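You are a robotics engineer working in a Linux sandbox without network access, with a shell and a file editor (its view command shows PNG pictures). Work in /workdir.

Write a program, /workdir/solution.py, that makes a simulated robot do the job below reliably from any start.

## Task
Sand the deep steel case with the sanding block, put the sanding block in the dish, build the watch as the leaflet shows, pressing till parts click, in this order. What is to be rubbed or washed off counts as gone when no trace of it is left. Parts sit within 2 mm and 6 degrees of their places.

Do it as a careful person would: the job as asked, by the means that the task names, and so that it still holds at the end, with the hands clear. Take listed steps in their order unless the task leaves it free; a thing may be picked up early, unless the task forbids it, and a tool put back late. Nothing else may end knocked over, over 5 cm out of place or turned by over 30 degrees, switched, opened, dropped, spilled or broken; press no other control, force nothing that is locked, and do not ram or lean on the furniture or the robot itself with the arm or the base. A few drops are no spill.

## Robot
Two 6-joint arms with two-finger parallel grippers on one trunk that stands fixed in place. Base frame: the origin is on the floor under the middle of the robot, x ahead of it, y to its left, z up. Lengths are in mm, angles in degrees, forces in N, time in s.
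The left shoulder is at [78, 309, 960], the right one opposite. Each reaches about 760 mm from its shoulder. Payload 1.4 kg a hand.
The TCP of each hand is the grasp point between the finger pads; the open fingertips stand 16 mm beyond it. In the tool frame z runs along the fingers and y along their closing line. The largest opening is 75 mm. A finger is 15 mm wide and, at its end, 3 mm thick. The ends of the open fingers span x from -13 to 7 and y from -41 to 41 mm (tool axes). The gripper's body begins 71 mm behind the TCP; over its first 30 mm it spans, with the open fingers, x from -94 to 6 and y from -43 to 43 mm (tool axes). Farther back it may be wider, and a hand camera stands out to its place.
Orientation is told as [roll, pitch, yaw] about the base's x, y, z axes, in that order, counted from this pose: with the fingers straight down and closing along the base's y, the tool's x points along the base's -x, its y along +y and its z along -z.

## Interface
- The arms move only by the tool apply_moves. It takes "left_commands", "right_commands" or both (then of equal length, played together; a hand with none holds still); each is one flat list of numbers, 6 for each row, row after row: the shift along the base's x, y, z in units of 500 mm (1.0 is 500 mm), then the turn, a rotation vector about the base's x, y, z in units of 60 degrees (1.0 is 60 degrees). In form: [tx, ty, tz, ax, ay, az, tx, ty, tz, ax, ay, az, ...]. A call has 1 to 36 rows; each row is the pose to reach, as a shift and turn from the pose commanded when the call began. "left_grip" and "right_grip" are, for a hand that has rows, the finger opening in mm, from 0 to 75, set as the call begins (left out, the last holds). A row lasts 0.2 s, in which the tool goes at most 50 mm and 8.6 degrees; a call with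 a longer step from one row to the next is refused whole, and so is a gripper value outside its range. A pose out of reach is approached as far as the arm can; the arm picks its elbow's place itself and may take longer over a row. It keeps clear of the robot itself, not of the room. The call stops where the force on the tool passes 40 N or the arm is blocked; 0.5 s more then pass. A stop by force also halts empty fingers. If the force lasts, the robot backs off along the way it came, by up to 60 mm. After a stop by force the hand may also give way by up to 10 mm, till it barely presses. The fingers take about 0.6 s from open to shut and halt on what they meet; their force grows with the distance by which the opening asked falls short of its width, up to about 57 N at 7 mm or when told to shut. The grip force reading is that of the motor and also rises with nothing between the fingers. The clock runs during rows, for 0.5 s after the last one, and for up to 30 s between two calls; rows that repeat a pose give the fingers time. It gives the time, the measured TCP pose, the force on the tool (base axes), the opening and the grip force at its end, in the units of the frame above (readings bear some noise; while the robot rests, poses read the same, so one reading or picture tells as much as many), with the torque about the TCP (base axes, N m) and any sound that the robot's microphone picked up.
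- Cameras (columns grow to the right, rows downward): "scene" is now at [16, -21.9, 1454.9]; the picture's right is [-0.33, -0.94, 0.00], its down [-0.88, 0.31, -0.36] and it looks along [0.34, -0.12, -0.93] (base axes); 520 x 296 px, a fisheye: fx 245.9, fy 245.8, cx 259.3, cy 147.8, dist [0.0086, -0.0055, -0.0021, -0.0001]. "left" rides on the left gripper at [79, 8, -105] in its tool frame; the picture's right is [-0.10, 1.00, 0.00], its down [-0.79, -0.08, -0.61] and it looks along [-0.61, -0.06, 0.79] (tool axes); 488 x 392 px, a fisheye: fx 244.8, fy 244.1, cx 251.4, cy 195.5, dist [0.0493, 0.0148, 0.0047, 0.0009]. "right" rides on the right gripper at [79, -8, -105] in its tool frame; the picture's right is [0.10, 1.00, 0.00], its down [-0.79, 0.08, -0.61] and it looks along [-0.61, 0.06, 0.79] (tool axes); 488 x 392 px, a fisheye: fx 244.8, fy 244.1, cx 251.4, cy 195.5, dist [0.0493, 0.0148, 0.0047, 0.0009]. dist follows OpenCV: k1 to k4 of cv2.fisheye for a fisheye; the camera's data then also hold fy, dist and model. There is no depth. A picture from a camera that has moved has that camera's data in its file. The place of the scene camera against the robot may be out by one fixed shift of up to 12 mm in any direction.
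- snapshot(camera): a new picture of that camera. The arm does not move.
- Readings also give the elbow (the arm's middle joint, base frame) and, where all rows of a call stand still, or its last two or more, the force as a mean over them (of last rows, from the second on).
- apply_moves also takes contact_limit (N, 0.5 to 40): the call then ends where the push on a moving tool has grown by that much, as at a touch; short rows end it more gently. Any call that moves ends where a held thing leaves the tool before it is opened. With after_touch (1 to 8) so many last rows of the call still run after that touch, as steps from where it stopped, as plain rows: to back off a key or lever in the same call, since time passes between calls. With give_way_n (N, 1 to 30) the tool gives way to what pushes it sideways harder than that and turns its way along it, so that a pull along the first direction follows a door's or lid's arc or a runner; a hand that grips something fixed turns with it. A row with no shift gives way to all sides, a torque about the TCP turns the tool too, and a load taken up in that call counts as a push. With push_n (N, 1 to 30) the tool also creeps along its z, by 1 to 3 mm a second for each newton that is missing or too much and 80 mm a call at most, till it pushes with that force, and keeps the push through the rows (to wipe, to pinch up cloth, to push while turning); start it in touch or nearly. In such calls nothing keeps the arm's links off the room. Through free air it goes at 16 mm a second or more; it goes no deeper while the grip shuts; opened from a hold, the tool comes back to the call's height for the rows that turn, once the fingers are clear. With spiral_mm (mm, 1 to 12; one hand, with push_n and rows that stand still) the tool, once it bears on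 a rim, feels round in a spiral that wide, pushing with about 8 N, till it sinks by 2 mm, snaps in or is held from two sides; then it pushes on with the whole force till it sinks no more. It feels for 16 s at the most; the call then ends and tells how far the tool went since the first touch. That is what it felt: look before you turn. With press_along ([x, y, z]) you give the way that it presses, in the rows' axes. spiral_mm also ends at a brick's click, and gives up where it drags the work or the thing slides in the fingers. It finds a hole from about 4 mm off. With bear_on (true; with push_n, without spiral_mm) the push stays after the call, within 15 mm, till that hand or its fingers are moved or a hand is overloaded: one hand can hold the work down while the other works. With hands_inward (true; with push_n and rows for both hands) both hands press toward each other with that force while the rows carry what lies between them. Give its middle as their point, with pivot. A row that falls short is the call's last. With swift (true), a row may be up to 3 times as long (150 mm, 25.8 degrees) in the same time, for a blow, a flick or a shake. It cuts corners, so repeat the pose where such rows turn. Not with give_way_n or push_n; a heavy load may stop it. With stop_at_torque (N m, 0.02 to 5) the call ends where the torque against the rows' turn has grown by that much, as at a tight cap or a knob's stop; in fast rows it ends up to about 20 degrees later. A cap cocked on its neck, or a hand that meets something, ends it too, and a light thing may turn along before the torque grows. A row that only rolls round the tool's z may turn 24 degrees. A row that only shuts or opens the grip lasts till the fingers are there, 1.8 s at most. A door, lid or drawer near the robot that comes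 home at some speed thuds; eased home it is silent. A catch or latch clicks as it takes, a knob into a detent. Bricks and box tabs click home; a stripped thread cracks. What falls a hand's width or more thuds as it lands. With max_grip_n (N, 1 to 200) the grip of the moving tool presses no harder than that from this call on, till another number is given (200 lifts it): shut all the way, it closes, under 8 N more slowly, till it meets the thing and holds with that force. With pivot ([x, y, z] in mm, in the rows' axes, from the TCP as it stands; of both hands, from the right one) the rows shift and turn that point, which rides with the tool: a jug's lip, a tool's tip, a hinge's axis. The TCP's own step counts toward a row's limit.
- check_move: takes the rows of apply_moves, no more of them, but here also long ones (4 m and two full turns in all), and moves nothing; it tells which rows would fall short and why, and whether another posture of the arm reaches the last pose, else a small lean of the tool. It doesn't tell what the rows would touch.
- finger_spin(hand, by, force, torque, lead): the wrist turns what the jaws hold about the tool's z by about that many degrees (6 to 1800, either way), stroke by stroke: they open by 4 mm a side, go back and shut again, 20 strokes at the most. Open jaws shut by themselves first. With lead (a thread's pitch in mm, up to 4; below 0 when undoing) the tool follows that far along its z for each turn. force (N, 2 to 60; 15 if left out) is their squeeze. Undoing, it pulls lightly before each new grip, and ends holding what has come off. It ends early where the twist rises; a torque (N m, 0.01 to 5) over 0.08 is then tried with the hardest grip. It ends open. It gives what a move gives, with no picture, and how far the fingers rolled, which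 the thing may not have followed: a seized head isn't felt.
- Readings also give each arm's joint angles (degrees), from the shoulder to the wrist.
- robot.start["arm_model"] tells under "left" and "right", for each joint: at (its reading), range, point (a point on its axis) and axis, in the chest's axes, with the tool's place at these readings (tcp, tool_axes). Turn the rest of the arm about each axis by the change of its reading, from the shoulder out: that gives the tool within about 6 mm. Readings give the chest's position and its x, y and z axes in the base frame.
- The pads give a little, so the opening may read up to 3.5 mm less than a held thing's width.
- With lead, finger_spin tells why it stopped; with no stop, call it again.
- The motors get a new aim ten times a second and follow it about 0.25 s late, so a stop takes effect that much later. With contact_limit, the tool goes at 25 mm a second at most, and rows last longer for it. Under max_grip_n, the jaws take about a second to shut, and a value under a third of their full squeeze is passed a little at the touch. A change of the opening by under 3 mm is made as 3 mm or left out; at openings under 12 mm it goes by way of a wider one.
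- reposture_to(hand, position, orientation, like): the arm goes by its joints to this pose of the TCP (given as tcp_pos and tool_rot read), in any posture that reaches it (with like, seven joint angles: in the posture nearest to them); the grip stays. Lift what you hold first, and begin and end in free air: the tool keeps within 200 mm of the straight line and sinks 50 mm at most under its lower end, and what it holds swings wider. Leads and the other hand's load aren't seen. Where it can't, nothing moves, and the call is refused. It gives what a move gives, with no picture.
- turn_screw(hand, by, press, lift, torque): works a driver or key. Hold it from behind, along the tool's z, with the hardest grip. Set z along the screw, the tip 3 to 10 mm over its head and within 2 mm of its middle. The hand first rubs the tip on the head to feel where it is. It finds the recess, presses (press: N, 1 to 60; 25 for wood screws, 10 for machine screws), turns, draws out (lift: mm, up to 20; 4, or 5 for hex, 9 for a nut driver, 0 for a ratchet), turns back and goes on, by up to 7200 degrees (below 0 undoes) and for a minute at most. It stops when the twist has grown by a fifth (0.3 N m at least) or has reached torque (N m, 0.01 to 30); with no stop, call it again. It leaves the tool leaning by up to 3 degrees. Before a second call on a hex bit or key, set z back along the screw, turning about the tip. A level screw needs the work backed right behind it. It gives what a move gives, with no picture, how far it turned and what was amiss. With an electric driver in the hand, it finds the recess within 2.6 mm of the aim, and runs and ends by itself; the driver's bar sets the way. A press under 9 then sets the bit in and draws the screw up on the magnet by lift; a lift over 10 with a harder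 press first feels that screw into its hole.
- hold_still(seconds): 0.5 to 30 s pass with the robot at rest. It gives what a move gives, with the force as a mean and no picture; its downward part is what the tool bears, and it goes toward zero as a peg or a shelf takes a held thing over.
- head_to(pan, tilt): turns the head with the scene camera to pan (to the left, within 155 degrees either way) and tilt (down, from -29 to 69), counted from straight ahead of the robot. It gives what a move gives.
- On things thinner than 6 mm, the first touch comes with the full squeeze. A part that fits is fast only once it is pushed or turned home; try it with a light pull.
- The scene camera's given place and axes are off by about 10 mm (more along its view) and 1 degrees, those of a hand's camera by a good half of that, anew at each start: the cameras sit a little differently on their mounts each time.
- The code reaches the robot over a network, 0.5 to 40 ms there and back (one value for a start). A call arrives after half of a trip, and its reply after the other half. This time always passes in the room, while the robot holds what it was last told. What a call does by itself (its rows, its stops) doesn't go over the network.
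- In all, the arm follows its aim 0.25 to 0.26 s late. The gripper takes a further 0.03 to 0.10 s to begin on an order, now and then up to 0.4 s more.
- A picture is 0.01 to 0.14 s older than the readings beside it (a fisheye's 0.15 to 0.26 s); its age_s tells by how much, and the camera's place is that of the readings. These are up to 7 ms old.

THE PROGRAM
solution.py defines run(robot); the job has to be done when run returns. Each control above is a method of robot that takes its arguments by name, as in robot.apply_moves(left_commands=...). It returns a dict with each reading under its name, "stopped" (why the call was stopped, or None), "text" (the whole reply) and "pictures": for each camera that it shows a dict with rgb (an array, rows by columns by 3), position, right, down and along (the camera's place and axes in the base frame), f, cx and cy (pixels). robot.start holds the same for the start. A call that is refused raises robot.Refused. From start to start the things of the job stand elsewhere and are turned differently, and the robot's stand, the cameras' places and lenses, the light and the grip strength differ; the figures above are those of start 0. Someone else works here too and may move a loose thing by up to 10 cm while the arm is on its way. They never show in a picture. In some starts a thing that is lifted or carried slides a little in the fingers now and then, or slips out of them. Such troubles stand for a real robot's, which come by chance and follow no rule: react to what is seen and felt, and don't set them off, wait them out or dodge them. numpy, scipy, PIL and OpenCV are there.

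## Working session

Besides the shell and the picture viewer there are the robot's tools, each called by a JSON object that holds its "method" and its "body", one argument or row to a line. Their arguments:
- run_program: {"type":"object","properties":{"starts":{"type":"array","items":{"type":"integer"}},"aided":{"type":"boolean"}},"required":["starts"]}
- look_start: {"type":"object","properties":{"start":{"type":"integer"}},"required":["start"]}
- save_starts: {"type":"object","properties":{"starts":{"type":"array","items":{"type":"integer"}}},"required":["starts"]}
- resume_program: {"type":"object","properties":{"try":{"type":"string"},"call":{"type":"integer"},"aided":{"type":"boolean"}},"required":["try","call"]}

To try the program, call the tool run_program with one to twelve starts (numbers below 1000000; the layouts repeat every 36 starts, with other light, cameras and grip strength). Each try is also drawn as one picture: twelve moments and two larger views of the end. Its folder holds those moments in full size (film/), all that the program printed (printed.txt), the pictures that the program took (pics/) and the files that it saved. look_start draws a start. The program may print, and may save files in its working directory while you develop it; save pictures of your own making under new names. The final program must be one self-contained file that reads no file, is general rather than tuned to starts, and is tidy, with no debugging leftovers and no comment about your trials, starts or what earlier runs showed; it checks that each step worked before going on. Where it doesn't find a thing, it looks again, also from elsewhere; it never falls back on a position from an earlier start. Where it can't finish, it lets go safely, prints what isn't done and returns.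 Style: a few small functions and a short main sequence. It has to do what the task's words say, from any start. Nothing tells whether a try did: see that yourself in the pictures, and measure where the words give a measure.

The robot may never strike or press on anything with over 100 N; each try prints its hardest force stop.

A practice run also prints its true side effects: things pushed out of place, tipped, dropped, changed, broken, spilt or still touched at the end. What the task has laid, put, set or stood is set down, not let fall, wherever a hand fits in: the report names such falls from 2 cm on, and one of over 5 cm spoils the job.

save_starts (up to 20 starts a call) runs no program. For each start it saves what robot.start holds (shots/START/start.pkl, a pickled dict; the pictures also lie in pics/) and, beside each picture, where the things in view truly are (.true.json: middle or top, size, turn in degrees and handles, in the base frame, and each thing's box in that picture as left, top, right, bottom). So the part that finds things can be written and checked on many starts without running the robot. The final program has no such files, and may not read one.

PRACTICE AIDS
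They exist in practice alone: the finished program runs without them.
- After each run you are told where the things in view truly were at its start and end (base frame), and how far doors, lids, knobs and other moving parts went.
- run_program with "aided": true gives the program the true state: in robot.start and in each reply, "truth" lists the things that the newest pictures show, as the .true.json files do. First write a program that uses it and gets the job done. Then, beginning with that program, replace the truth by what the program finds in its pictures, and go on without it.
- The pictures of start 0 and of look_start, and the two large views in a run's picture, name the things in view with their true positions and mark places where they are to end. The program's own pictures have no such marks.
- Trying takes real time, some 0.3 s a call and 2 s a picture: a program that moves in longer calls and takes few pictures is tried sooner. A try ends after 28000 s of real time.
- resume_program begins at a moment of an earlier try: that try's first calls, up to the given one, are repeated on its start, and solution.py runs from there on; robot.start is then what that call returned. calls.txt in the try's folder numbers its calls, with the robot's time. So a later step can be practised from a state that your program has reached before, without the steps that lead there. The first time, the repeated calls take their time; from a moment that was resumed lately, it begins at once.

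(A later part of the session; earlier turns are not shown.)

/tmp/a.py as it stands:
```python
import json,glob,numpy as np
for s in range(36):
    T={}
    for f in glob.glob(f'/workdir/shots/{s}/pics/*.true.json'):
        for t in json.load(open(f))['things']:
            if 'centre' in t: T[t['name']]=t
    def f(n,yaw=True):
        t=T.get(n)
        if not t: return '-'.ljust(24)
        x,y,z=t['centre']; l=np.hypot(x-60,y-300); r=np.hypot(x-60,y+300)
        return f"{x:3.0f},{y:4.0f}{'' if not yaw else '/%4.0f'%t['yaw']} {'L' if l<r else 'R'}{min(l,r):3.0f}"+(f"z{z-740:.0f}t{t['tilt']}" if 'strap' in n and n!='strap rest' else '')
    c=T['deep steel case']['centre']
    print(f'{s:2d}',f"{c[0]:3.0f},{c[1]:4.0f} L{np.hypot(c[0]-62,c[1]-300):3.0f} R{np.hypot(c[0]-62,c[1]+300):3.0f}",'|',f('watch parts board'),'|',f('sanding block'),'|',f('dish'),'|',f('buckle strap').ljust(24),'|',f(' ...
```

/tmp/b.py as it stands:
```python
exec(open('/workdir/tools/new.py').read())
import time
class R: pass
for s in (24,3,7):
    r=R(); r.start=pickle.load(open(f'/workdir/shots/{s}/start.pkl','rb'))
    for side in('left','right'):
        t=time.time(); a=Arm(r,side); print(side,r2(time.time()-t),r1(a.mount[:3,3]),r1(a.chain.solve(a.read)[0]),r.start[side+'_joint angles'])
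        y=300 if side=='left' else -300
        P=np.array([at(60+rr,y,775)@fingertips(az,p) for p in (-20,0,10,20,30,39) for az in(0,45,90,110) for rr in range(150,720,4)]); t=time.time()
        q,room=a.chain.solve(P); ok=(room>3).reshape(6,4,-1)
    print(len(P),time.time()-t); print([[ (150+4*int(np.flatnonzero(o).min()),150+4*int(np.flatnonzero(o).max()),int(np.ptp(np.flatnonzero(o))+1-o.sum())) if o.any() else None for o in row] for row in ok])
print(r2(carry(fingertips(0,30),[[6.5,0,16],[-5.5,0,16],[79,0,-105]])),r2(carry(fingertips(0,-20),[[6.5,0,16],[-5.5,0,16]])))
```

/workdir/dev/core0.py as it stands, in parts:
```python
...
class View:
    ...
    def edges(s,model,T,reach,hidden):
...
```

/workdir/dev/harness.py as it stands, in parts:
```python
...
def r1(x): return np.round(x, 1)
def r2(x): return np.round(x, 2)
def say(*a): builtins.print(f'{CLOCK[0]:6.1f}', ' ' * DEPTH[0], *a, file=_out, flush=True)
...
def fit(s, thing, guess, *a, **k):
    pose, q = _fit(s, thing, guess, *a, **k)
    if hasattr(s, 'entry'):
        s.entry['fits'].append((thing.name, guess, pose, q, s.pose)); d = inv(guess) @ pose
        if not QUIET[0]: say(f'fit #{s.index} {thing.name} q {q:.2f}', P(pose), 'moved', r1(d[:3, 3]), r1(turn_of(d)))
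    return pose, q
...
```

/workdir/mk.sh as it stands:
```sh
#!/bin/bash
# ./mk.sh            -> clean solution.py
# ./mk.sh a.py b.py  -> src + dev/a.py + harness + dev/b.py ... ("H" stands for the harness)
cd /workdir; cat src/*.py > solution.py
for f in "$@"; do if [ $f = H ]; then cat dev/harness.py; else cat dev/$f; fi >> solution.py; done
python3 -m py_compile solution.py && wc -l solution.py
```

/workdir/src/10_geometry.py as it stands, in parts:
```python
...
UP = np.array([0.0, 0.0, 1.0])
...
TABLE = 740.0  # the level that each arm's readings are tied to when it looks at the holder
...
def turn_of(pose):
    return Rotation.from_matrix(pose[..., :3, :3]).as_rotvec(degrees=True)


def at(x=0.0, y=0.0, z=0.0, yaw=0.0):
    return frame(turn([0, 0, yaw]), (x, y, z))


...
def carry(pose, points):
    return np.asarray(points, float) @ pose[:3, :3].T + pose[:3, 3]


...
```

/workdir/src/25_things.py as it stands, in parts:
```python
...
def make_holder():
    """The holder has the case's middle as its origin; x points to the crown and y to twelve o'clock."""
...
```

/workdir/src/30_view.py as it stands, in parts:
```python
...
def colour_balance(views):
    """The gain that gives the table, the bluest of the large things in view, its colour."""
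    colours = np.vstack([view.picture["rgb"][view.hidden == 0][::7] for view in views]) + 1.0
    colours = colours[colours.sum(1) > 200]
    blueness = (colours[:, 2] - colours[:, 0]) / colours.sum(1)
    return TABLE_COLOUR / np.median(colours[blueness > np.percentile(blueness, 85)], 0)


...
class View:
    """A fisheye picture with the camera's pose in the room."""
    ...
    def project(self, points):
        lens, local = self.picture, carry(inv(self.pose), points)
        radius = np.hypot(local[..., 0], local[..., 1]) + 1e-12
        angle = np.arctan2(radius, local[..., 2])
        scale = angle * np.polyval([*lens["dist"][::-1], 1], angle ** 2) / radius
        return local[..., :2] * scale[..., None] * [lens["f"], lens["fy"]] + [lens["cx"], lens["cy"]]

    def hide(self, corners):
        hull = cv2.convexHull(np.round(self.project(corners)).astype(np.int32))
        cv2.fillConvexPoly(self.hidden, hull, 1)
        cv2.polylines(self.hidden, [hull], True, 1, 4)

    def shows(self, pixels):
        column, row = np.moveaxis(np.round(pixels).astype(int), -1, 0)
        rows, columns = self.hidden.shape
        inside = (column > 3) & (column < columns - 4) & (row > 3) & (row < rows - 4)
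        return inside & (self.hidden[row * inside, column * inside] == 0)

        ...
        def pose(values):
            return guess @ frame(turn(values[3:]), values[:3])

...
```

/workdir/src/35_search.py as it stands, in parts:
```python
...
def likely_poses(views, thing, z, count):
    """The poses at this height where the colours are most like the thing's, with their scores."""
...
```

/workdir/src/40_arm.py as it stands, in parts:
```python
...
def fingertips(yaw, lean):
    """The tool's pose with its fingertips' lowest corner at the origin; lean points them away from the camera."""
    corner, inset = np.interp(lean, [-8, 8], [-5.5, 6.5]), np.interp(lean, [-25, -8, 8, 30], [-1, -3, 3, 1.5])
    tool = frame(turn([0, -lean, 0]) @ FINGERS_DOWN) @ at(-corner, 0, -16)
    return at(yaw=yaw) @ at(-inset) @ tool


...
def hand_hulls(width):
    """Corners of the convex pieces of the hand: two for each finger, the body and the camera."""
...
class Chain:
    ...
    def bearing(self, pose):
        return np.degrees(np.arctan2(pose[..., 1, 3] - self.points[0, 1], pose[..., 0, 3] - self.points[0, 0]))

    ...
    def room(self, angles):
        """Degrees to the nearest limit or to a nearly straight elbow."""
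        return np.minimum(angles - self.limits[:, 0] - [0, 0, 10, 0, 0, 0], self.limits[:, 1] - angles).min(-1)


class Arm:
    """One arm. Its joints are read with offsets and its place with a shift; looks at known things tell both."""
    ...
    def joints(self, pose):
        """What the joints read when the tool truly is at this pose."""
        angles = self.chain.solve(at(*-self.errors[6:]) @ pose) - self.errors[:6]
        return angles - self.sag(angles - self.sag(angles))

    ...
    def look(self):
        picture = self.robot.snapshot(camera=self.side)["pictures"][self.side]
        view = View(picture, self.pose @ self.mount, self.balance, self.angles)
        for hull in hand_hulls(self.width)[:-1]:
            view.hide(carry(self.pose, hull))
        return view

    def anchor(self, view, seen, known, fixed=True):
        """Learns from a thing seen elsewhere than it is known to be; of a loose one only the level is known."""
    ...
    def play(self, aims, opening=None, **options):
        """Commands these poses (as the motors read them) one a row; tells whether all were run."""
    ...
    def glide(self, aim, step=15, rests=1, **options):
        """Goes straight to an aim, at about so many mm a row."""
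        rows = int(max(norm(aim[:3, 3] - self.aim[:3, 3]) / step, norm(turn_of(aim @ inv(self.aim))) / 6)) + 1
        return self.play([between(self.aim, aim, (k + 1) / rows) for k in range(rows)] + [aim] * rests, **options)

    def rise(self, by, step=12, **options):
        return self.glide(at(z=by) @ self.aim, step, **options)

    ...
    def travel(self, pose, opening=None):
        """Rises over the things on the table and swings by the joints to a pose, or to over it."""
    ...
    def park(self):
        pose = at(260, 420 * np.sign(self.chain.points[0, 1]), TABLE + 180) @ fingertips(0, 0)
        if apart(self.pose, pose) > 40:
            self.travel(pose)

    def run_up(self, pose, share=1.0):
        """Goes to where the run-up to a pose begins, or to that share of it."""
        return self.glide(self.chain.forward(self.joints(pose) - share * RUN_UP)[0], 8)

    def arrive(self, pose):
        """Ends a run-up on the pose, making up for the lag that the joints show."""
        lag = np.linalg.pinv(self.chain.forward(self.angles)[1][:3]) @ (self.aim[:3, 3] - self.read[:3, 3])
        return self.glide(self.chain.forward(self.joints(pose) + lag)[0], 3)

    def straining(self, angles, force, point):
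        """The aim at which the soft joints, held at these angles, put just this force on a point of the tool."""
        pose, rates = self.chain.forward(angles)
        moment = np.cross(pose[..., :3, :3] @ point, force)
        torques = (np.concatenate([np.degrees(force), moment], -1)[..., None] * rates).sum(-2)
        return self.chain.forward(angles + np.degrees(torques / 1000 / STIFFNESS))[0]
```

```bash
cd /workdir; cat > dev/e13.py <<'E'

def run(robot):
    holder,case=make_holder(); T=TRUTH; rng=np.random.default_rng(int(abs(robot.start['head pan, tilt'][0])*10))
    holder.pose=at(T['deep steel case']['centre'][0]-2.2,T['deep steel case']['centre'][1],TABLE); QUIET[0]=True
    arms=[Arm(robot,s) for s in ('left','right')]
    def ok(arm,p):
        pts=carry(p,np.vstack(hand_hulls(40)))
        return arm.chain.room(arm.joints(p))>5 and (pts[:,0]<holder.pose[0,3]+70+(pts[:,2]-TABLE)/2.3).all() and pts[:,2].min()>TABLE+42
    def see(arm,first=False):
        v=arm.look(); v.entry['aim']=arm.aim
        if first: arm.balance=v.entry['balance']=colour_balance([v]); v=arm.look(); v.entry['aim']=arm.aim
        gs=[p for p,s in likely_poses([v],holder,TABLE,3)] if first else []
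        p,q=max((v.fit(holder,g,(10,10,10,3,3,3),(14,8,5,3,2,2)) for g in [holder.pose]+gs),key=lambda f:f[1]); d=inv(holder.pose)@p
        say('holder',r2(q),r1(d[:3,3]),r1(turn_of(d)))
        if q>.7: arm.anchor(v,p,holder.pose)
    for arm,other,sg in ((arms[0],arms[1],1),(arms[1],arms[0],-1)):
        other.park(); b=arm.chain.bearing(holder.pose); say('=====',arm.side,r1(b),r1(norm(holder.pose[:2,3]-arm.chain.points[0,:2])))
        p=next(p for lean in (5,15,25,35,42) for p in [holder.pose@fingertips(b*.6,lean)@at(z=-130)] if ok(arm,p))
        arm.travel(p,40); see(arm,True); n=0
        for k in range(600):
            p=holder.pose@at(rng.uniform(-90,10),rng.uniform(-60,60)+sg*40,20)@fingertips(b+rng.uniform(-95,95),rng.uniform(-20,38))@at(z=-rng.uniform(35,130))
            if not ok(arm,p): continue
            v=View(robot.start['pictures'][arm.side],p@arm.mount)
            for h in hand_hulls(40)[:-1]: v.hide(carry(p,h))
            if v.shows(v.project(carry(holder.pose,holder.edges[:,:3]))).mean()<.8: continue
            arm.travel(p); see(arm); n+=1
            if n==14: break
        ps=[p for lean in (8,16,24,31,38) for p in [holder.pose@at(z=44)@fingertips(b*.8,lean)] if arm.chain.room(arm.joints(p))>4]
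        if not ps: continue
        p=ps[0]; arm.travel(at(z=15)@p,0); see(arm)
        for k in range(3):
            arm.run_up(p); arm.run_up(p,.35); see(arm); arm.arrive(p); say('arrive',r2(arm.pose[:3,3]-p[:3,3]),r2(turn_of(arm.pose@inv(p)))); see(arm)
            if k==1:
                for j in range(2): arm.rise(-3,2); say('  down',r2(arm.pose[:3,3]-p[:3,3]))
        arm.rise(-23,3); tip=lambda:r1(carry(inv(holder.pose)@arm.pose,[5,0,16])); say('touch',tip(),'lean',r1(-np.degrees(np.arcsin(p[2,0]))))
        F=lambda:robot.last[arm.side+'_wrist_force']; say(F())
        for f in (8,16,22,27,32,36):
            good=arm.glide(arm.straining(arm.angles,-f*UP,(5,0,16)),8,2); say('press',f,F(),tip(),r1(norm(arm.aim[:3,3]-arm.read[:3,3])))
            if not good: break
        see(arm)
        arm.glide(arm.read,14); say('free',F(),tip())
        if sg==1:
            for k in range(3):
                arm.play([arm.aim]*12,push_n=30,press_along=[0,0,-1],bear_on=True); say('push_n',F(),tip())
        arm.aim=arm.read; arm.rise(40)
E
./mk.sh e13.py H
```

```text
767 solution.py
```

{"method": "run_program", "body": {
  "starts": [53,38,42,45,40],
  "aided": true
}}

```text
start 53: the program ran to its end; ended at 304 s after 129 calls; force stops 0; side effects: none; picture: runs/016_start53/film.png
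truly, at the start (base frame, mm): sanding block middle [510.0, 44.0, 751.0], turned 124.0 degrees; deep steel case middle [572.0, 0.0, 768.0], turned -90.0 degrees; dish top [580.0, -225.0, 744.0], turned -90.0 degrees; movement ring middle [522.0, 236.0, 759.0], turned -57.0 degrees; dial movement middle [561.0, 177.0, 760.0], turned -127.0 degrees; domed watch glass middle [476.0, 205.0, 759.0], turned -57.0 degrees; fluted bezel middle [514.0, 147.0, 760.0], turned -57.0 degrees; buckle strap middle [466.0, -45.0, 742.0], turned -137.0 degrees; tail strap middle [467.0, -240.0, 759.0], turned -64.0 degrees; strap rest middle [448.0, -251.0, 748.0], turned -64.0 degrees; dish middle [580.0, -225.0, 747.0], turned -90.0 degrees; red tin middle [490.0, -445.0, 752.0], turned -80.0 degrees
truly, at the end (base frame, mm): sanding block middle [510.0, 44.0, 751.0], turned 124.0 degrees; deep steel case middle [573.0, 0.0, 768.0], turned -91.0 degrees; dish top [580.0, -225.0, 744.0], turned -90.0 degrees; movement ring middle [522.0, 236.0, 759.0], turned -57.0 degrees; dial movement middle [561.0, 177.0, 760.0], turned -127.0 degrees; domed watch glass middle [476.0, 205.0, 759.0], turned -57.0 degrees; fluted bezel middle [514.0, 147.0, 760.0], turned -57.0 degrees; buckle strap middle [466.0, -45.0, 742.0], turned -137.0 degrees; tail strap middle [467.0, -240.0, 759.0], turned -64.0 degrees; watch parts board middle [518.0, 191.0, 749.0], turned -57.0 degrees; dish middle [580.0, -225.0, 747.0], turned -90.0 degrees; watch leaflet middle [799.0, -82.0, 873.0], turned -102.0 degrees; strap rest middle [448.0, -251.0, 748.0], turned -64.0 degrees; red tin middle [490.0, -445.0, 752.0], turned -80.0 degrees
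truly, parts that move: parcel box left front ear turns from 90 (shut) to 0 (open) degrees: -0 at the start, -0 to -0 on the way, -0 at the end; parcel box inner wall turns from 90 (shut) to 0 (open) degrees: 0 at the start, 0 to 0 on the way, 0 at the end; parcel box wall top turns from 90 (shut) to 0 (open) degrees: -0 at the start, -0 to -0 on the way, -0 at the end; parcel box left side turns from 90 (shut) to 0 (open) degrees: 0 at the start, 0 to 0 on the way, 0 at the end; parcel box front wall turns from 90 (shut) to 0 (open) degrees: -0 at the start, -0 to -0 on the way, -0 at the end

start 38: the program crashed; ended at 173 s after 74 calls; force stops 0; side effects: ww case is still touched; picture: runs/016_start38/film.png
truly, at the start (base frame, mm): sanding block middle [527.0, 132.0, 751.0], turned -154.0 degrees; deep steel case middle [522.0, 0.0, 768.0], turned -90.0 degrees; dish top [530.0, -225.0, 744.0], turned -90.0 degrees; movement ring middle [427.0, 187.0, 759.0], turned -83.0 degrees; dial movement middle [435.0, 118.0, 760.0], turned -153.0 degrees; domed watch glass middle [371.0, 181.0, 759.0], turned -83.0 degrees; fluted bezel middle [379.0, 111.0, 760.0], turned -83.0 degrees; buckle strap middle [348.0, -33.0, 742.0], turned 80.0 degrees; tail strap middle [428.0, -255.0, 759.0], turned -87.0 degrees; strap rest middle [406.0, -257.0, 748.0], turned -87.0 degrees; watch parts board middle [403.0, 149.0, 749.0], turned -83.0 degrees; dish middle [530.0, -225.0, 747.0], turned -90.0 degrees
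truly, at the end (base frame, mm): sanding block middle [527.0, 132.0, 751.0], turned -154.0 degrees; deep steel case middle [523.0, 0.0, 768.0], turned -90.0 degrees; dish top [530.0, -225.0, 744.0], turned -90.0 degrees; movement ring middle [427.0, 187.0, 759.0], turned -83.0 degrees; dial movement middle [435.0, 118.0, 760.0], turned -153.0 degrees; domed watch glass middle [371.0, 181.0, 759.0], turned -83.0 degrees; fluted bezel middle [379.0, 111.0, 760.0], turned -83.0 degrees; buckle strap middle [348.0, -33.0, 742.0], turned 80.0 degrees; tail strap middle [428.0, -255.0, 759.0], turned -87.0 degrees; watch parts board middle [403.0, 149.0, 749.0], turned -83.0 degrees; watch leaflet middle [710.0, -68.0, 873.0], turned -95.0 degrees; dish middle [530.0, -225.0, 747.0], turned -90.0 degrees; red tin middle [440.0, -445.0, 752.0], turned -80.0 degrees; parcel box left front ear middle [418.0, -542.0, 741.0], turned to -0.0 degrees (shut 90.0, open 0.0); strap rest middle [406.0, -257.0, 748.0], turned -87.0 degrees; parcel box inner wall middle [371.0, -670.0, 741.0], turned to 0.0 degrees (shut 90.0, open 0.0)
truly, parts that move: parcel box left front ear turns from 90 (shut) to 0 (open) degrees: -0 at the start, -0 to -0 on the way, -0 at the end; parcel box left side turns from 90 (shut) to 0 (open) degrees: 0 at the start, 0 to 0 on the way, 0 at the end; parcel box inner wall turns from 90 (shut) to 0 (open) degrees: 0 at the start, 0 to 0 on the way, 0 at the end; parcel box wall top turns from 90 (shut) to 0 (open) degrees: -0 at the start, -0 to -0 on the way, -0 at the end; parcel box front wall turns from 90 (shut) to 0 (open) degrees: -0 at the start, -0 to -0 on the way, -0 at the end
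Traceback (most recent call last):
  File "solution.py", line 762, in run
    try: _run(Spy(robot))
         ~~~~^^^^^^^^^^^^
  File "solution.py", line 676, in run
    other.park(); b=arm.chain.bearing(holder.pose); say('=====',arm.side,r1(b),r1(norm(holder.pose[:2,3]-arm.chain.points[0,:2])))
    ~~~~~~~~~~^^
  File "solution.py", line 643, in park
    self.travel(pose)
    ~~~~~~~~~~~^^^^^^
  File "solution.py", line 635, in travel
    if not self.play([*path[1:], path[-1]], opening):
           ~~~~~~~~~^^^^^^^^^^^^^^^^^^^^^^^^^^^^^^^^
  File "solution.py", line 600, in play
    reply = self.robot.apply_moves(**options)
  File "solution.py", line 741, in apply_moves
    d = s.robot.apply_moves(**k); CLOCK[0] = d['clock']; s.last = d
Refused: row 1 steps farther than a row can; nothing moved

start 42: the program crashed; ended at 182 s after 74 calls; force stops 0; side effects: ww case is still touched; picture: runs/016_start42/film.png
truly, at the start (base frame, mm): sanding block middle [354.0, 69.0, 751.0], turned 73.0 degrees; deep steel case middle [422.0, 100.0, 768.0], turned -90.0 degrees; dish top [430.0, -125.0, 744.0], turned -90.0 degrees; movement ring middle [401.0, 319.0, 759.0], turned -122.0 degrees; dial movement middle [363.0, 259.0, 760.0], turned 168.0 degrees; domed watch glass middle [353.0, 349.0, 759.0], turned -122.0 degrees; fluted bezel middle [316.0, 289.0, 760.0], turned -122.0 degrees; buckle strap middle [237.0, -81.0, 748.0], turned 96.0 degrees; tail strap middle [322.0, -92.0, 759.0], turned -122.0 degrees; strap rest middle [303.0, -81.0, 748.0], turned -122.0 degrees; watch parts board middle [358.0, 304.0, 749.0], turned -122.0 degrees; dish middle [430.0, -125.0, 747.0], turned -90.0 degrees; red tin middle [340.0, -345.0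, 752.0], turned -80.0 degrees; watch leaflet middle [629.0, 94.0, 873.0], turned -80.0 degrees; strap carton middle [460.0, -350.0, 749.0], turned -6.0 degrees
truly, at the end (base frame, mm): sanding block middle [354.0, 69.0, 751.0], turned 73.0 degrees; deep steel case middle [423.0, 100.0, 768.0], turned -90.0 degrees; dish top [430.0, -125.0, 744.0], turned -90.0 degrees; movement ring middle [401.0, 319.0, 759.0], turned -122.0 degrees; dial movement middle [363.0, 259.0, 760.0], turned 168.0 degrees; domed watch glass middle [353.0, 349.0, 759.0], turned -122.0 degrees; fluted bezel middle [316.0, 289.0, 760.0], turned -122.0 degrees; buckle strap middle [237.0, -81.0, 748.0], turned 96.0 degrees; tail strap middle [322.0, -92.0, 759.0], turned -122.0 degrees; watch leaflet middle [629.0, 94.0, 873.0], turned -80.0 degrees; parcel box left front ear middle [318.0, -442.0, 741.0], turned to -0.0 degrees (shut 90.0, open 0.0); strap rest middle [303.0, -81.0, 748.0], turned -122.0 degrees; watch parts board middle [358.0, 304.0, 749.0], turned -122.0 degrees; red tin middle [340.0, -345.0, 752.0], turned -80.0 degrees; dish middle [430.0, -125.0, 747.0], turned -90.0 degrees; parcel box inner wall middle [271.0, -570.0, 741.0], turned to 0.0 degrees (shut 90.0, open 0.0)
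truly, parts that move: parcel box left front ear turns from 90 (shut) to 0 (open) degrees: -0 at the start, -0 to -0 on the way, -0 at the end; parcel box left side turns from 90 (shut) to 0 (open) degrees: 0 at the start, 0 to 0 on the way, 0 at the end; parcel box wall top turns from 90 (shut) to 0 (open) degrees: -0 at the start, -0 to -0 on the way, -0 at the end; parcel box inner wall turns from 90 (shut) to 0 (open) degrees: 0 at the start, 0 to 0 on the way, 0 at the end; parcel box front wall turns from 90 (shut) to 0 (open) degrees: -0 at the start, -0 to -0 on the way, -0 at the end
Traceback (most recent call last):
  File "solution.py", line 762, in run
    try: _run(Spy(robot))
         ~~~~^^^^^^^^^^^^
  File "solution.py", line 676, in run
    other.park(); b=arm.chain.bearing(holder.pose); say('=====',arm.side,r1(b),r1(norm(holder.pose[:2,3]-arm.chain.points[0,:2])))
    ~~~~~~~~~~^^
  File "solution.py", line 643, in park
    self.travel(pose)
    ~~~~~~~~~~~^^^^^^
  File "solution.py", line 635, in travel
    if not self.play([*path[1:], path[-1]], opening):
           ~~~~~~~~~^^^^^^^^^^^^^^^^^^^^^^^^^^^^^^^^
  File "solution.py", line 600, in play
    reply = self.robot.apply_moves(**options)
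  File "solution.py", line 741, in apply_moves
    d = s.robot.apply_moves(**k); CLOCK[0] = d['clock']; s.last = d
Refused: row 1 steps farther than a row can; nothing moved

start 45: the program crashed; ended at 187 s after 75 calls; force stops 0; side effects: ww case is still touched; picture: runs/016_start45/film.png
truly, at the start (base frame, mm): sanding block middle [366.0, 152.0, 751.0], turned -59.0 degrees; deep steel case middle [472.0, 50.0, 768.0], turned -90.0 degrees; dish top [480.0, -175.0, 744.0], turned -90.0 degrees; movement ring middle [398.0, 317.0, 759.0], turned -75.0 degrees; dial movement middle [417.0, 250.0, 760.0], turned -145.0 degrees; domed watch glass middle [344.0, 302.0, 759.0], turned -75.0 degrees; fluted bezel middle [363.0, 235.0, 760.0], turned -75.0 degrees; buckle strap middle [427.0, -200.0, 742.0], turned 97.0 degrees; tail strap middle [362.0, -67.0, 759.0], turned -111.0 degrees; strap rest middle [341.0, -61.0, 748.0], turned -111.0 degrees; watch parts board middle [380.0, 276.0, 749.0], turned -75.0 degrees; dish middle [480.0, -175.0, 747.0], turned -90.0 degrees; watch leaflet middle [663.0, -36.0, 873.0], turned -94.0 degrees; red tin middle [390.0, -395.0, 752.0], turned -80.0 degrees
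truly, at the end (base frame, mm): sanding block middle [366.0, 152.0, 751.0], turned -59.0 degrees; deep steel case middle [473.0, 50.0, 768.0], turned -90.0 degrees; dish top [480.0, -175.0, 744.0], turned -90.0 degrees; movement ring middle [398.0, 317.0, 759.0], turned -75.0 degrees; dial movement middle [417.0, 250.0, 760.0], turned -145.0 degrees; fluted bezel middle [363.0, 235.0, 760.0], turned -75.0 degrees; buckle strap middle [427.0, -200.0, 742.0], turned 97.0 degrees; tail strap middle [362.0, -67.0, 759.0], turned -111.0 degrees; strap rest middle [341.0, -61.0, 748.0], turned -111.0 degrees; watch leaflet middle [663.0, -36.0, 873.0], turned -94.0 degrees; dish middle [480.0, -175.0, 747.0], turned -90.0 degrees; red tin middle [390.0, -395.0, 752.0], turned -80.0 degrees; parcel box left front ear middle [368.0, -492.0, 741.0], turned to -0.0 degrees (shut 90.0, open 0.0); watch parts board middle [380.0, 276.0, 749.0], turned -75.0 degrees; parcel box inner wall middle [321.0, -620.0, 741.0], turned to 0.0 degrees (shut 90.0, open 0.0); parcel box wall top middle [346.0, -620.0, 741.0], turned to -0.0 degrees (shut 90.0, open 0.0)
truly, parts that move: parcel box left front ear turns from 90 (shut) to 0 (open) degrees: -0 at the start, -0 to -0 on the way, -0 at the end; parcel box left side turns from 90 (shut) to 0 (open) degrees: 0 at the start, 0 to 0 on the way, 0 at the end; parcel box inner wall turns from 90 (shut) to 0 (open) degrees: 0 at the start, 0 to 0 on the way, 0 at the end; parcel box wall top turns from 90 (shut) to 0 (open) degrees: -0 at the start, -0 to -0 on the way, -0 at the end; parcel box front wall turns from 90 (shut) to 0 (open) degrees: -0 at the start, -0 to -0 on the way, -0 at the end
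Traceback (most recent call last):
  File "solution.py", line 762, in run
    try: _run(Spy(robot))
         ~~~~^^^^^^^^^^^^
  File "solution.py", line 676, in run
    other.park(); b=arm.chain.bearing(holder.pose); say('=====',arm.side,r1(b),r1(norm(holder.pose[:2,3]-arm.chain.points[0,:2])))
    ~~~~~~~~~~^^
  File "solution.py", line 643, in park
    self.travel(pose)
    ~~~~~~~~~~~^^^^^^
  File "solution.py", line 635, in travel
    if not self.play([*path[1:], path[-1]], opening):
           ~~~~~~~~~^^^^^^^^^^^^^^^^^^^^^^^^^^^^^^^^
  File "solution.py", line 600, in play
    reply = self.robot.apply_moves(**options)
  File "solution.py", line 741, in apply_moves
    d = s.robot.apply_moves(**k); CLOCK[0] = d['clock']; s.last = d
Refused: row 1 steps farther than a row can; nothing moved

start 40: the program ran to its end; ended at 325 s after 137 calls; force stops 0; side effects: none; picture: runs/016_start40/film.png
truly, at the start (base frame, mm): sanding block middle [355.0, -197.0, 751.0], turned -165.0 degrees; deep steel case middle [522.0, -100.0, 768.0], turned -90.0 degrees; dish top [530.0, -325.0, 744.0], turned -90.0 degrees; movement ring middle [444.0, 130.0, 759.0], turned -93.0 degrees; dial movement middle [440.0, 61.0, 760.0], turned -163.0 degrees; domed watch glass middle [388.0, 133.0, 759.0], turned -93.0 degrees; fluted bezel middle [384.0, 63.0, 760.0], turned -93.0 degrees; buckle strap middle [355.0, -288.0, 753.0], turned 7.0 degrees; tail strap middle [428.0, -305.0, 759.0], turned -90.0 degrees; strap rest middle [406.0, -306.0, 748.0], turned -90.0 degrees; dish middle [530.0, -325.0, 747.0], turned -90.0 degrees; red tin middle [440.0, -545.0, 752.0], turned -80.0 degrees; watch leaflet middle [701.0, -178.0, 873.0], turned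 -89.0 degrees; watch parts board middle [414.0, 97.0, 749.0], turned -93.0 degrees
truly, at the end (base frame, mm): sanding block middle [355.0, -197.0, 751.0], turned -165.0 degrees; deep steel case middle [522.0, -100.0, 768.0], turned -90.0 degrees; dish top [530.0, -325.0, 744.0], turned -90.0 degrees; movement ring middle [444.0, 130.0, 759.0], turned -93.0 degrees; dial movement middle [440.0, 61.0, 760.0], turned -163.0 degrees; domed watch glass middle [388.0, 133.0, 759.0], turned -93.0 degrees; fluted bezel middle [384.0, 63.0, 760.0], turned -93.0 degrees; buckle strap middle [355.0, -288.0, 753.0], turned 7.0 degrees; tail strap middle [428.0, -305.0, 759.0], turned -90.0 degrees; watch leaflet middle [701.0, -178.0, 873.0], turned -89.0 degrees; watch parts board middle [414.0, 97.0, 749.0], turned -93.0 degrees; dish middle [530.0, -325.0, 747.0], turned -90.0 degrees; strap rest middle [406.0, -306.0, 748.0], turned -90.0 degrees
truly, parts that move: parcel box left front ear turns from 90 (shut) to 0 (open) degrees: -0 at the start, -0 to -0 on the way, -0 at the end; parcel box left side turns from 90 (shut) to 0 (open) degrees: 0 at the start, 0 to 0 on the way, 0 at the end
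```

```bash
cd /workdir; ls; ls src dev tools runs | head -150; wc -l src/*.py
```

```text
__pycache__
dev
mk.sh
pics
runs
shots
solution.py
src
start0
tools
v
dev:
an1.py
an2.py
arm0.py
ba.py
ba2.py
ba4.pkl
board4.pkl
cal1.py
cal2.py
cal3.py
cal4.py
cal5.py
cam.py
core0.py
core1.py
core2.py
e1.py
e10.py
e11.py
e12.py
e13.py
e2.py
e3.py
e4.py
e5.py
e6.py
e7.py
e8.py
e9.py
fing4.pkl
geom0.py
harness.py
holder4.pkl
kin.py
lib0.py
ortho.py
rust.py
s1.py
s2.py
s3.py
s4.py
s5.py
s6.py
s7.py
s8.py
survey15.pkl
survey15b.pkl
survey15c.pkl
views24.pkl
vis.py

runs:
003_start1
004_start24
005_start24
006_start24
007_start24
008_start24
009_start24
009_start3
010_start24
011_start24
013_start132
013_start24
013_start60
013_start96
014_start132
014_start24
014_start60
014_start96
015_start36
015_start37
015_start38
015_start39
015_start40
015_start41
015_start42
015_start43
015_start44
015_start45
015_start46
015_start47
016_start38
016_start40
016_start42
016_start45
016_start53

src:
10_geometry.py
20_shapes.py
25_things.py
30_view.py
35_search.py
40_arm.py

tools:
env.py
lay.py
ld.py
new.py
orth.py
sheet.py
show.py
   83 src/10_geometry.py
   74 src/20_shapes.py
   85 src/25_things.py
  137 src/30_view.py
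   47 src/35_search.py
  233 src/40_arm.py
  659 total
```

```bash
cd /workdir; cat src/10_geometry.py src/20_shapes.py src/25_things.py
```

```text
"""Sands the watch case, puts the sanding block in the dish and builds the watch."""
from functools import cached_property

import cv2
import numpy as np
from numpy.linalg import inv, norm
from scipy.ndimage import gaussian_filter1d
from scipy.spatial.transform import Rotation

# ------------------------------------------------------------------ frames (4x4; mm and degrees)

UP = np.array([0.0, 0.0, 1.0])
FINGERS_DOWN = np.diag([-1.0, 1.0, -1.0])
TABLE = 740.0  # the level that each arm's readings are tied to when it looks at the holder


class Trouble(Exception):
    """A step did not work."""


def frame(rot=np.eye(3), pos=(0, 0, 0)):
    pose = np.eye(4)
    pose[:3, :3], pose[:3, 3] = rot, pos
    return pose


def turn(vector):
    return Rotation.from_rotvec(vector, degrees=True).as_matrix()


def turn_of(pose):
    return Rotation.from_matrix(pose[..., :3, :3]).as_rotvec(degrees=True)


def at(x=0.0, y=0.0, z=0.0, yaw=0.0):
    return frame(turn([0, 0, yaw]), (x, y, z))


def yaw_of(pose):
    """Taken from the y axis, so that a tool's yaw does not depend on its lean."""
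    return np.degrees(np.arctan2(-pose[..., 0, 1], pose[..., 1, 1]))


def tilt_of(pose):
    return np.degrees(np.arccos(np.clip(pose[2, 2], -1, 1)))


def levelled(pose, z=None):
    return at(pose[0, 3], pose[1, 3], pose[2, 3] if z is None else z, yaw_of(pose))


def carry(pose, points):
    return np.asarray(points, float) @ pose[:3, :3].T + pose[:3, 3]


def wrap(angle):
    return (angle + 180) % 360 - 180


def apart(a, b):
    """Distance of two frames, seen from above."""
    return norm(a[:2, 3] - b[:2, 3])


def between(start, end, share):
    return frame(turn(share * turn_of(end @ inv(start))) @ start[:3, :3],
                 start[:3, 3] + share * (end[:3, 3] - start[:3, 3]))


def rect(x0, x1, y0, y1):
    return np.array([[x0, y0], [x1, y0], [x1, y1], [x0, y1]], float)


def rounded(half_x, half_y, radius, steps=5):
    angles = np.radians([90 * (corner + share) for corner in range(4) for share in np.linspace(0, 1, steps)])
    centres = np.repeat([[1, 1], [-1, 1], [-1, -1], [1, -1]], steps, 0) * [half_x - radius, half_y - radius]
    return centres + radius * np.c_[np.cos(angles), np.sin(angles)]


def disc(radius, x=0.0, y=0.0, sides=48):
    angles = np.arange(sides) * 2 * np.pi / sides
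    return [x, y] + radius / np.cos(np.pi / sides) * np.c_[np.cos(angles), np.sin(angles)]


# ------------------------------------------------------------------ shapes

# How the colour changes from outside an edge to inside it
YELLOW, WOOD, BLUE, WHITE = (.5, .5, -1), (.7, 0, -.7), (-.8, 0, .4), (0, .2, .6)
LIGHT, DARK, PLATE, LEATHER = (.33, .33, .33), (-.33, -.33, -.33), (0, 0, -1), (0, -.6, -.4)
STEEL, CHINA, GOLD, EITHER = (-.5, -.5, 1), (.7, .2, -.3), (.6, .4, -.2), (0, 0, 0)
VEIL = (130, 135, 130)  # not a change, but the colour that the glass draws its background to


def prism_edges(outline, foot, top, rim=None, crease=None, base=None, gap=2.5):
    """Samples of a prism's top outline, of its top edges seen from the front and of its foot.

    Each row holds a point, its tangent, two normals (the edge shows where just one of them faces
    the camera), the way out and the colour change.
    """
    rows = []
    for start, end in zip(outline, np.roll(outline, -1, 0)):
        along = np.r_[(end - start) / norm(end - start), 0]
        out = np.cross(along, UP)
        count = max(1, round(norm(end - start) / gap))
        for share in (np.arange(count) + .5) / count:
            point = start + share * (end - start)
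            kinds = ((top, UP, out, out + UP, rim), (top, UP, -out, out, crease), (foot, out, -UP, out - UP, base))
            rows += [[*point, z, *along, *one, *other, *way, *colour]
                     for z, one, other, way, colour in kinds if colour]
    return np.reshape(rows, (-1, 18))


def flat_edges(outline, z, colour, gap=2.5):
    """Samples of an outline that is drawn on a level face."""
    return prism_edges(outline, z, z, colour, colour, gap=gap)


class Prism:
    """A convex solid, given by its outline (counterclockwise) and heights, and the edges it shows."""

    def __init__(self, outline, foot, top, *colours, **options):
        self.edges = prism_edges(outline, foot, top, *colours, **options)
        self.corners = np.array([[*point, z] for point in outline for z in (foot, top)])
        out = (np.roll(outline, -1, 0) - outline) @ [[0, -1], [1, 0]]
        out /= norm(out, axis=1)[:, None]
        self.normals = np.vstack([UP, -UP, np.c_[out, np.zeros(len(out))]])
        self.offsets = np.r_[top, -foot, (out * outline).sum(1)]

    def hides(self, points, eye, grow):
        """Which points have this solid between them and the eye."""
        height = points @ self.normals.T - self.offsets - grow
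        rate = (eye - points) @ self.normals.T
        cross = -height / np.where(abs(rate) < 1e-9, 1e-9, rate)
        enter = np.where(rate < 0, cross, 0).max(1, initial=0)
        return enter < np.where(rate >= 0, cross, 1).min(1, initial=1)


def spots(outline, gap=5):
    """Points along an outline."""
    return prism_edges(outline, 0, 0, EITHER, gap=gap)[:, :2]


class Thing:
    """A rigid thing. Its frame lies in its foot; pose is None until it is found.

    It is searched at these yaws by its looks: (material, outline) pairs at the given height. The
    material lies along each outline but the last, which runs around the thing and is free of it.
    """

    def __init__(self, name, solids, marks=(), looks=(), height=0.0, yaws=(0,), width=0.0, grips=()):
        self.name, self.solids = name, solids
        self.edges = np.vstack([solid.edges for solid in solids] + list(marks))
        self.corners = np.reshape([corner for solid in solids for corner in solid.corners], (-1, 3))
        self.looks = [(material, spots(outline)) for material, outline in looks]
        self.height, self.yaws = height, yaws
        self.width, self.grips = width, grips  # where the fingertips may hold it
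        self.pose = None


RIM = 11.5  # the case's height
PEDESTALS = [at(x, y, 17) for x in (-35, 35) for y in (-28, 28)]
HALF_TURN, FULL_TURN = range(0, 180, 6), range(0, 360, 6)


def round_grips(height):
    return [at(z=height, yaw=yaw) for yaw in range(0, 360, 15)]


def side_grips(height, places):
    return [at(x, 0, height, yaw) for x in places for yaw in (0, 180)]


def mirrored(half):
    return np.array([(x, -y) for x, y in half] + [(x, y) for x, y in half[::-1] if y], float)


def make_holder():
    """The holder has the case's middle as its origin; x points to the crown and y to twelve o'clock."""
    holder = Thing("holder", [
        Prism(rect(-32.2, 30.4, -144.1, 104.5), 0, 6.8, PLATE, LIGHT, gap=4),
        Prism(rect(-24.8, 24.8, -22.7, 22.7), 6.8, 21.4, YELLOW, LIGHT, YELLOW),
        Prism(rect(-5.4, 5.4, -138.1, 98.2), 6.8, 21.6, YELLOW, LIGHT),
        Prism(disc(22.5, sides=16), 22, 34), *(Prism(rect(x - 2, x + 2, -30, 30), 22, 28) for x in (-12, 12)),
        *(Prism(disc(2.6, x, y, 8), 21.4, 28.5) for x in (-17.5, 17.5) for y in (-16.5, 16.5))],
        looks=[("yellow", rect(-2, 2, -130, -35)), ("yellow", rect(-2, 2, 35, 90)), ("yellow", rect(-45, 18, -150, 110))],
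        height=19, yaws=range(-45, 46, 3))
    lugs = [Prism(rect(*sorted((11.1 * x, 13.6 * x)), *sorted((15 * y, 29.4 * y))), .7, 5.6, EITHER, None, EITHER,
                  gap=1.3) for x in (1, -1) for y in (1, -1)]
    case = Thing("case", [Prism(disc(21.55), 2.5, 9.5, STEEL, None, STEEL), Prism(disc(20.9), 9.5, 10.8, EITHER),
                          Prism(rect(21, 27, -2.5, 2.5), 2, 7), *lugs])
    return holder, case


def make_trays():
    board = Thing("parts board", [Prism(rect(-67.6, 67.6, -60, 60), 0, 7.6, WOOD, LIGHT, gap=3),
                                  *(Prism(disc(14, *place[:2, 3], 16), 7.6, 17) for place in PEDESTALS)],
                  looks=[("wood", rect(-62, 62, -54, 54)), ("wood", rect(-76, 76, -69, 69))], height=7, yaws=HALF_TURN)
    rest = Thing("strap rest", [Prism(rect(-59.7, 59.7, -44.7, 44.7), 0, 8.5, WOOD, LIGHT, gap=3),
                                Prism(rect(-42, 42, -38, 38), 8.5, 17)],
                 looks=[("wood", rect(-54, 54, -39, 39)), ("wood", rect(-68, 68, -54, 54))], height=8, yaws=HALF_TURN)
    walls = [rect(-45, 45, y, y + 4) for y in (-40, 36)] + [rect(x, x + 4, -40, 40) for x in (-45, 41)]
    dish = Thing("dish", [Prism(rounded(44, 39, 17), 0, 4), *(Prism(wall, 4, 14) for wall in walls)],
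                 [prism_edges(rounded(44.8, 39.4, 17), 0, 15.4, CHINA)],
                 [("white", rounded(39, 34, 14)), ("white", rounded(56, 51, 24))], 13, HALF_TURN)
    return board, rest, dish


def make_block():
    return Thing("sanding block", [Prism(rect(-21.3, 21.3, -12.3, 12.3), 0, 22, PLATE)],
                 [flat_edges(rect(-17.3, 17.3, -6.8, 6.8), 22, YELLOW, 1.5)],
                 [("yellow", rect(-14, 14, -4, 4)), ("dark", rect(-20, 20, -11, 11)), ("yellow", rect(-23, 23, -13, 13))],
                 22, HALF_TURN, 25, side_grips(6, [0]))


def make_round_parts():
    def looks(material, radius, around):
        return [(material, disc(radius, sides=16)), (material, disc(around, sides=16))]

    yaws = range(0, 360, 90)
    ring = Thing("movement ring", [Prism(disc(18.7), 0, 4.1, WHITE, WHITE)], [flat_edges(disc(14.35)[::-1], 4.1, WHITE)],
                 looks("white", 16.5, 24), 4, yaws, 37, round_grips(.8))
    dial = Thing("dial", [Prism(disc(18.05), 5.2, 6.35, BLUE, BLUE), Prism(disc(13, sides=16), 0, 5.2)], [],
                 looks("blue", 16, 23), 6, yaws, 36.5, round_grips(2.8))
    glass = Thing("glass", [Prism(disc(20.35), 1.4, 3.7, VEIL, None, VEIL)], [],
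                  looks("glass", 17, 25), 3, yaws, 39.5, round_grips(.3))
    bezel = Thing("bezel", [Prism(disc(22.7), 0, 6.3, EITHER)], [flat_edges(disc(18.75)[::-1], 6.8, GOLD)],
                  looks("wood", 20.5, 28), 6, yaws, 46, round_grips(2.2))
    return ring, dial, glass, bezel


def make_straps():
    """A strap has the end that goes between the lugs as its origin, and x along it."""
    def strap(name, half, length, marks, places):
        looks = [("leather", rect(20, 50, -4, 4)), ("leather", rect(3, length - 3, -5, 5)),
                 ("leather", rect(-7, length + 9, -16, 16))]
        return Thing(name, [Prism(mirrored(half), 0, 3.6, LEATHER, None, LEATHER, gap=2)], marks, looks, 3, FULL_TURN,
                     20, side_grips(-1.5, places))

    buckle = [prism_edges(rect(69, 85, -11.5, 11.5), 0, 2.6, EITHER, gap=1.5),
              *(flat_edges(rect(71, 83.3, y, y + 9)[::-1], 2.6, EITHER, 1.5) for y in (-9.8, .8))]
    return (strap("buckle strap", [(0, 10), (70, 9)], 70, buckle, [27, 37, 46]),
            strap("tail strap", [(0, 10), (100.5, 9.3), (106.5, 7.7), (111.5, 4.5), (113.5, 0)], 110, [], [27, 45, 65, 85]))
```

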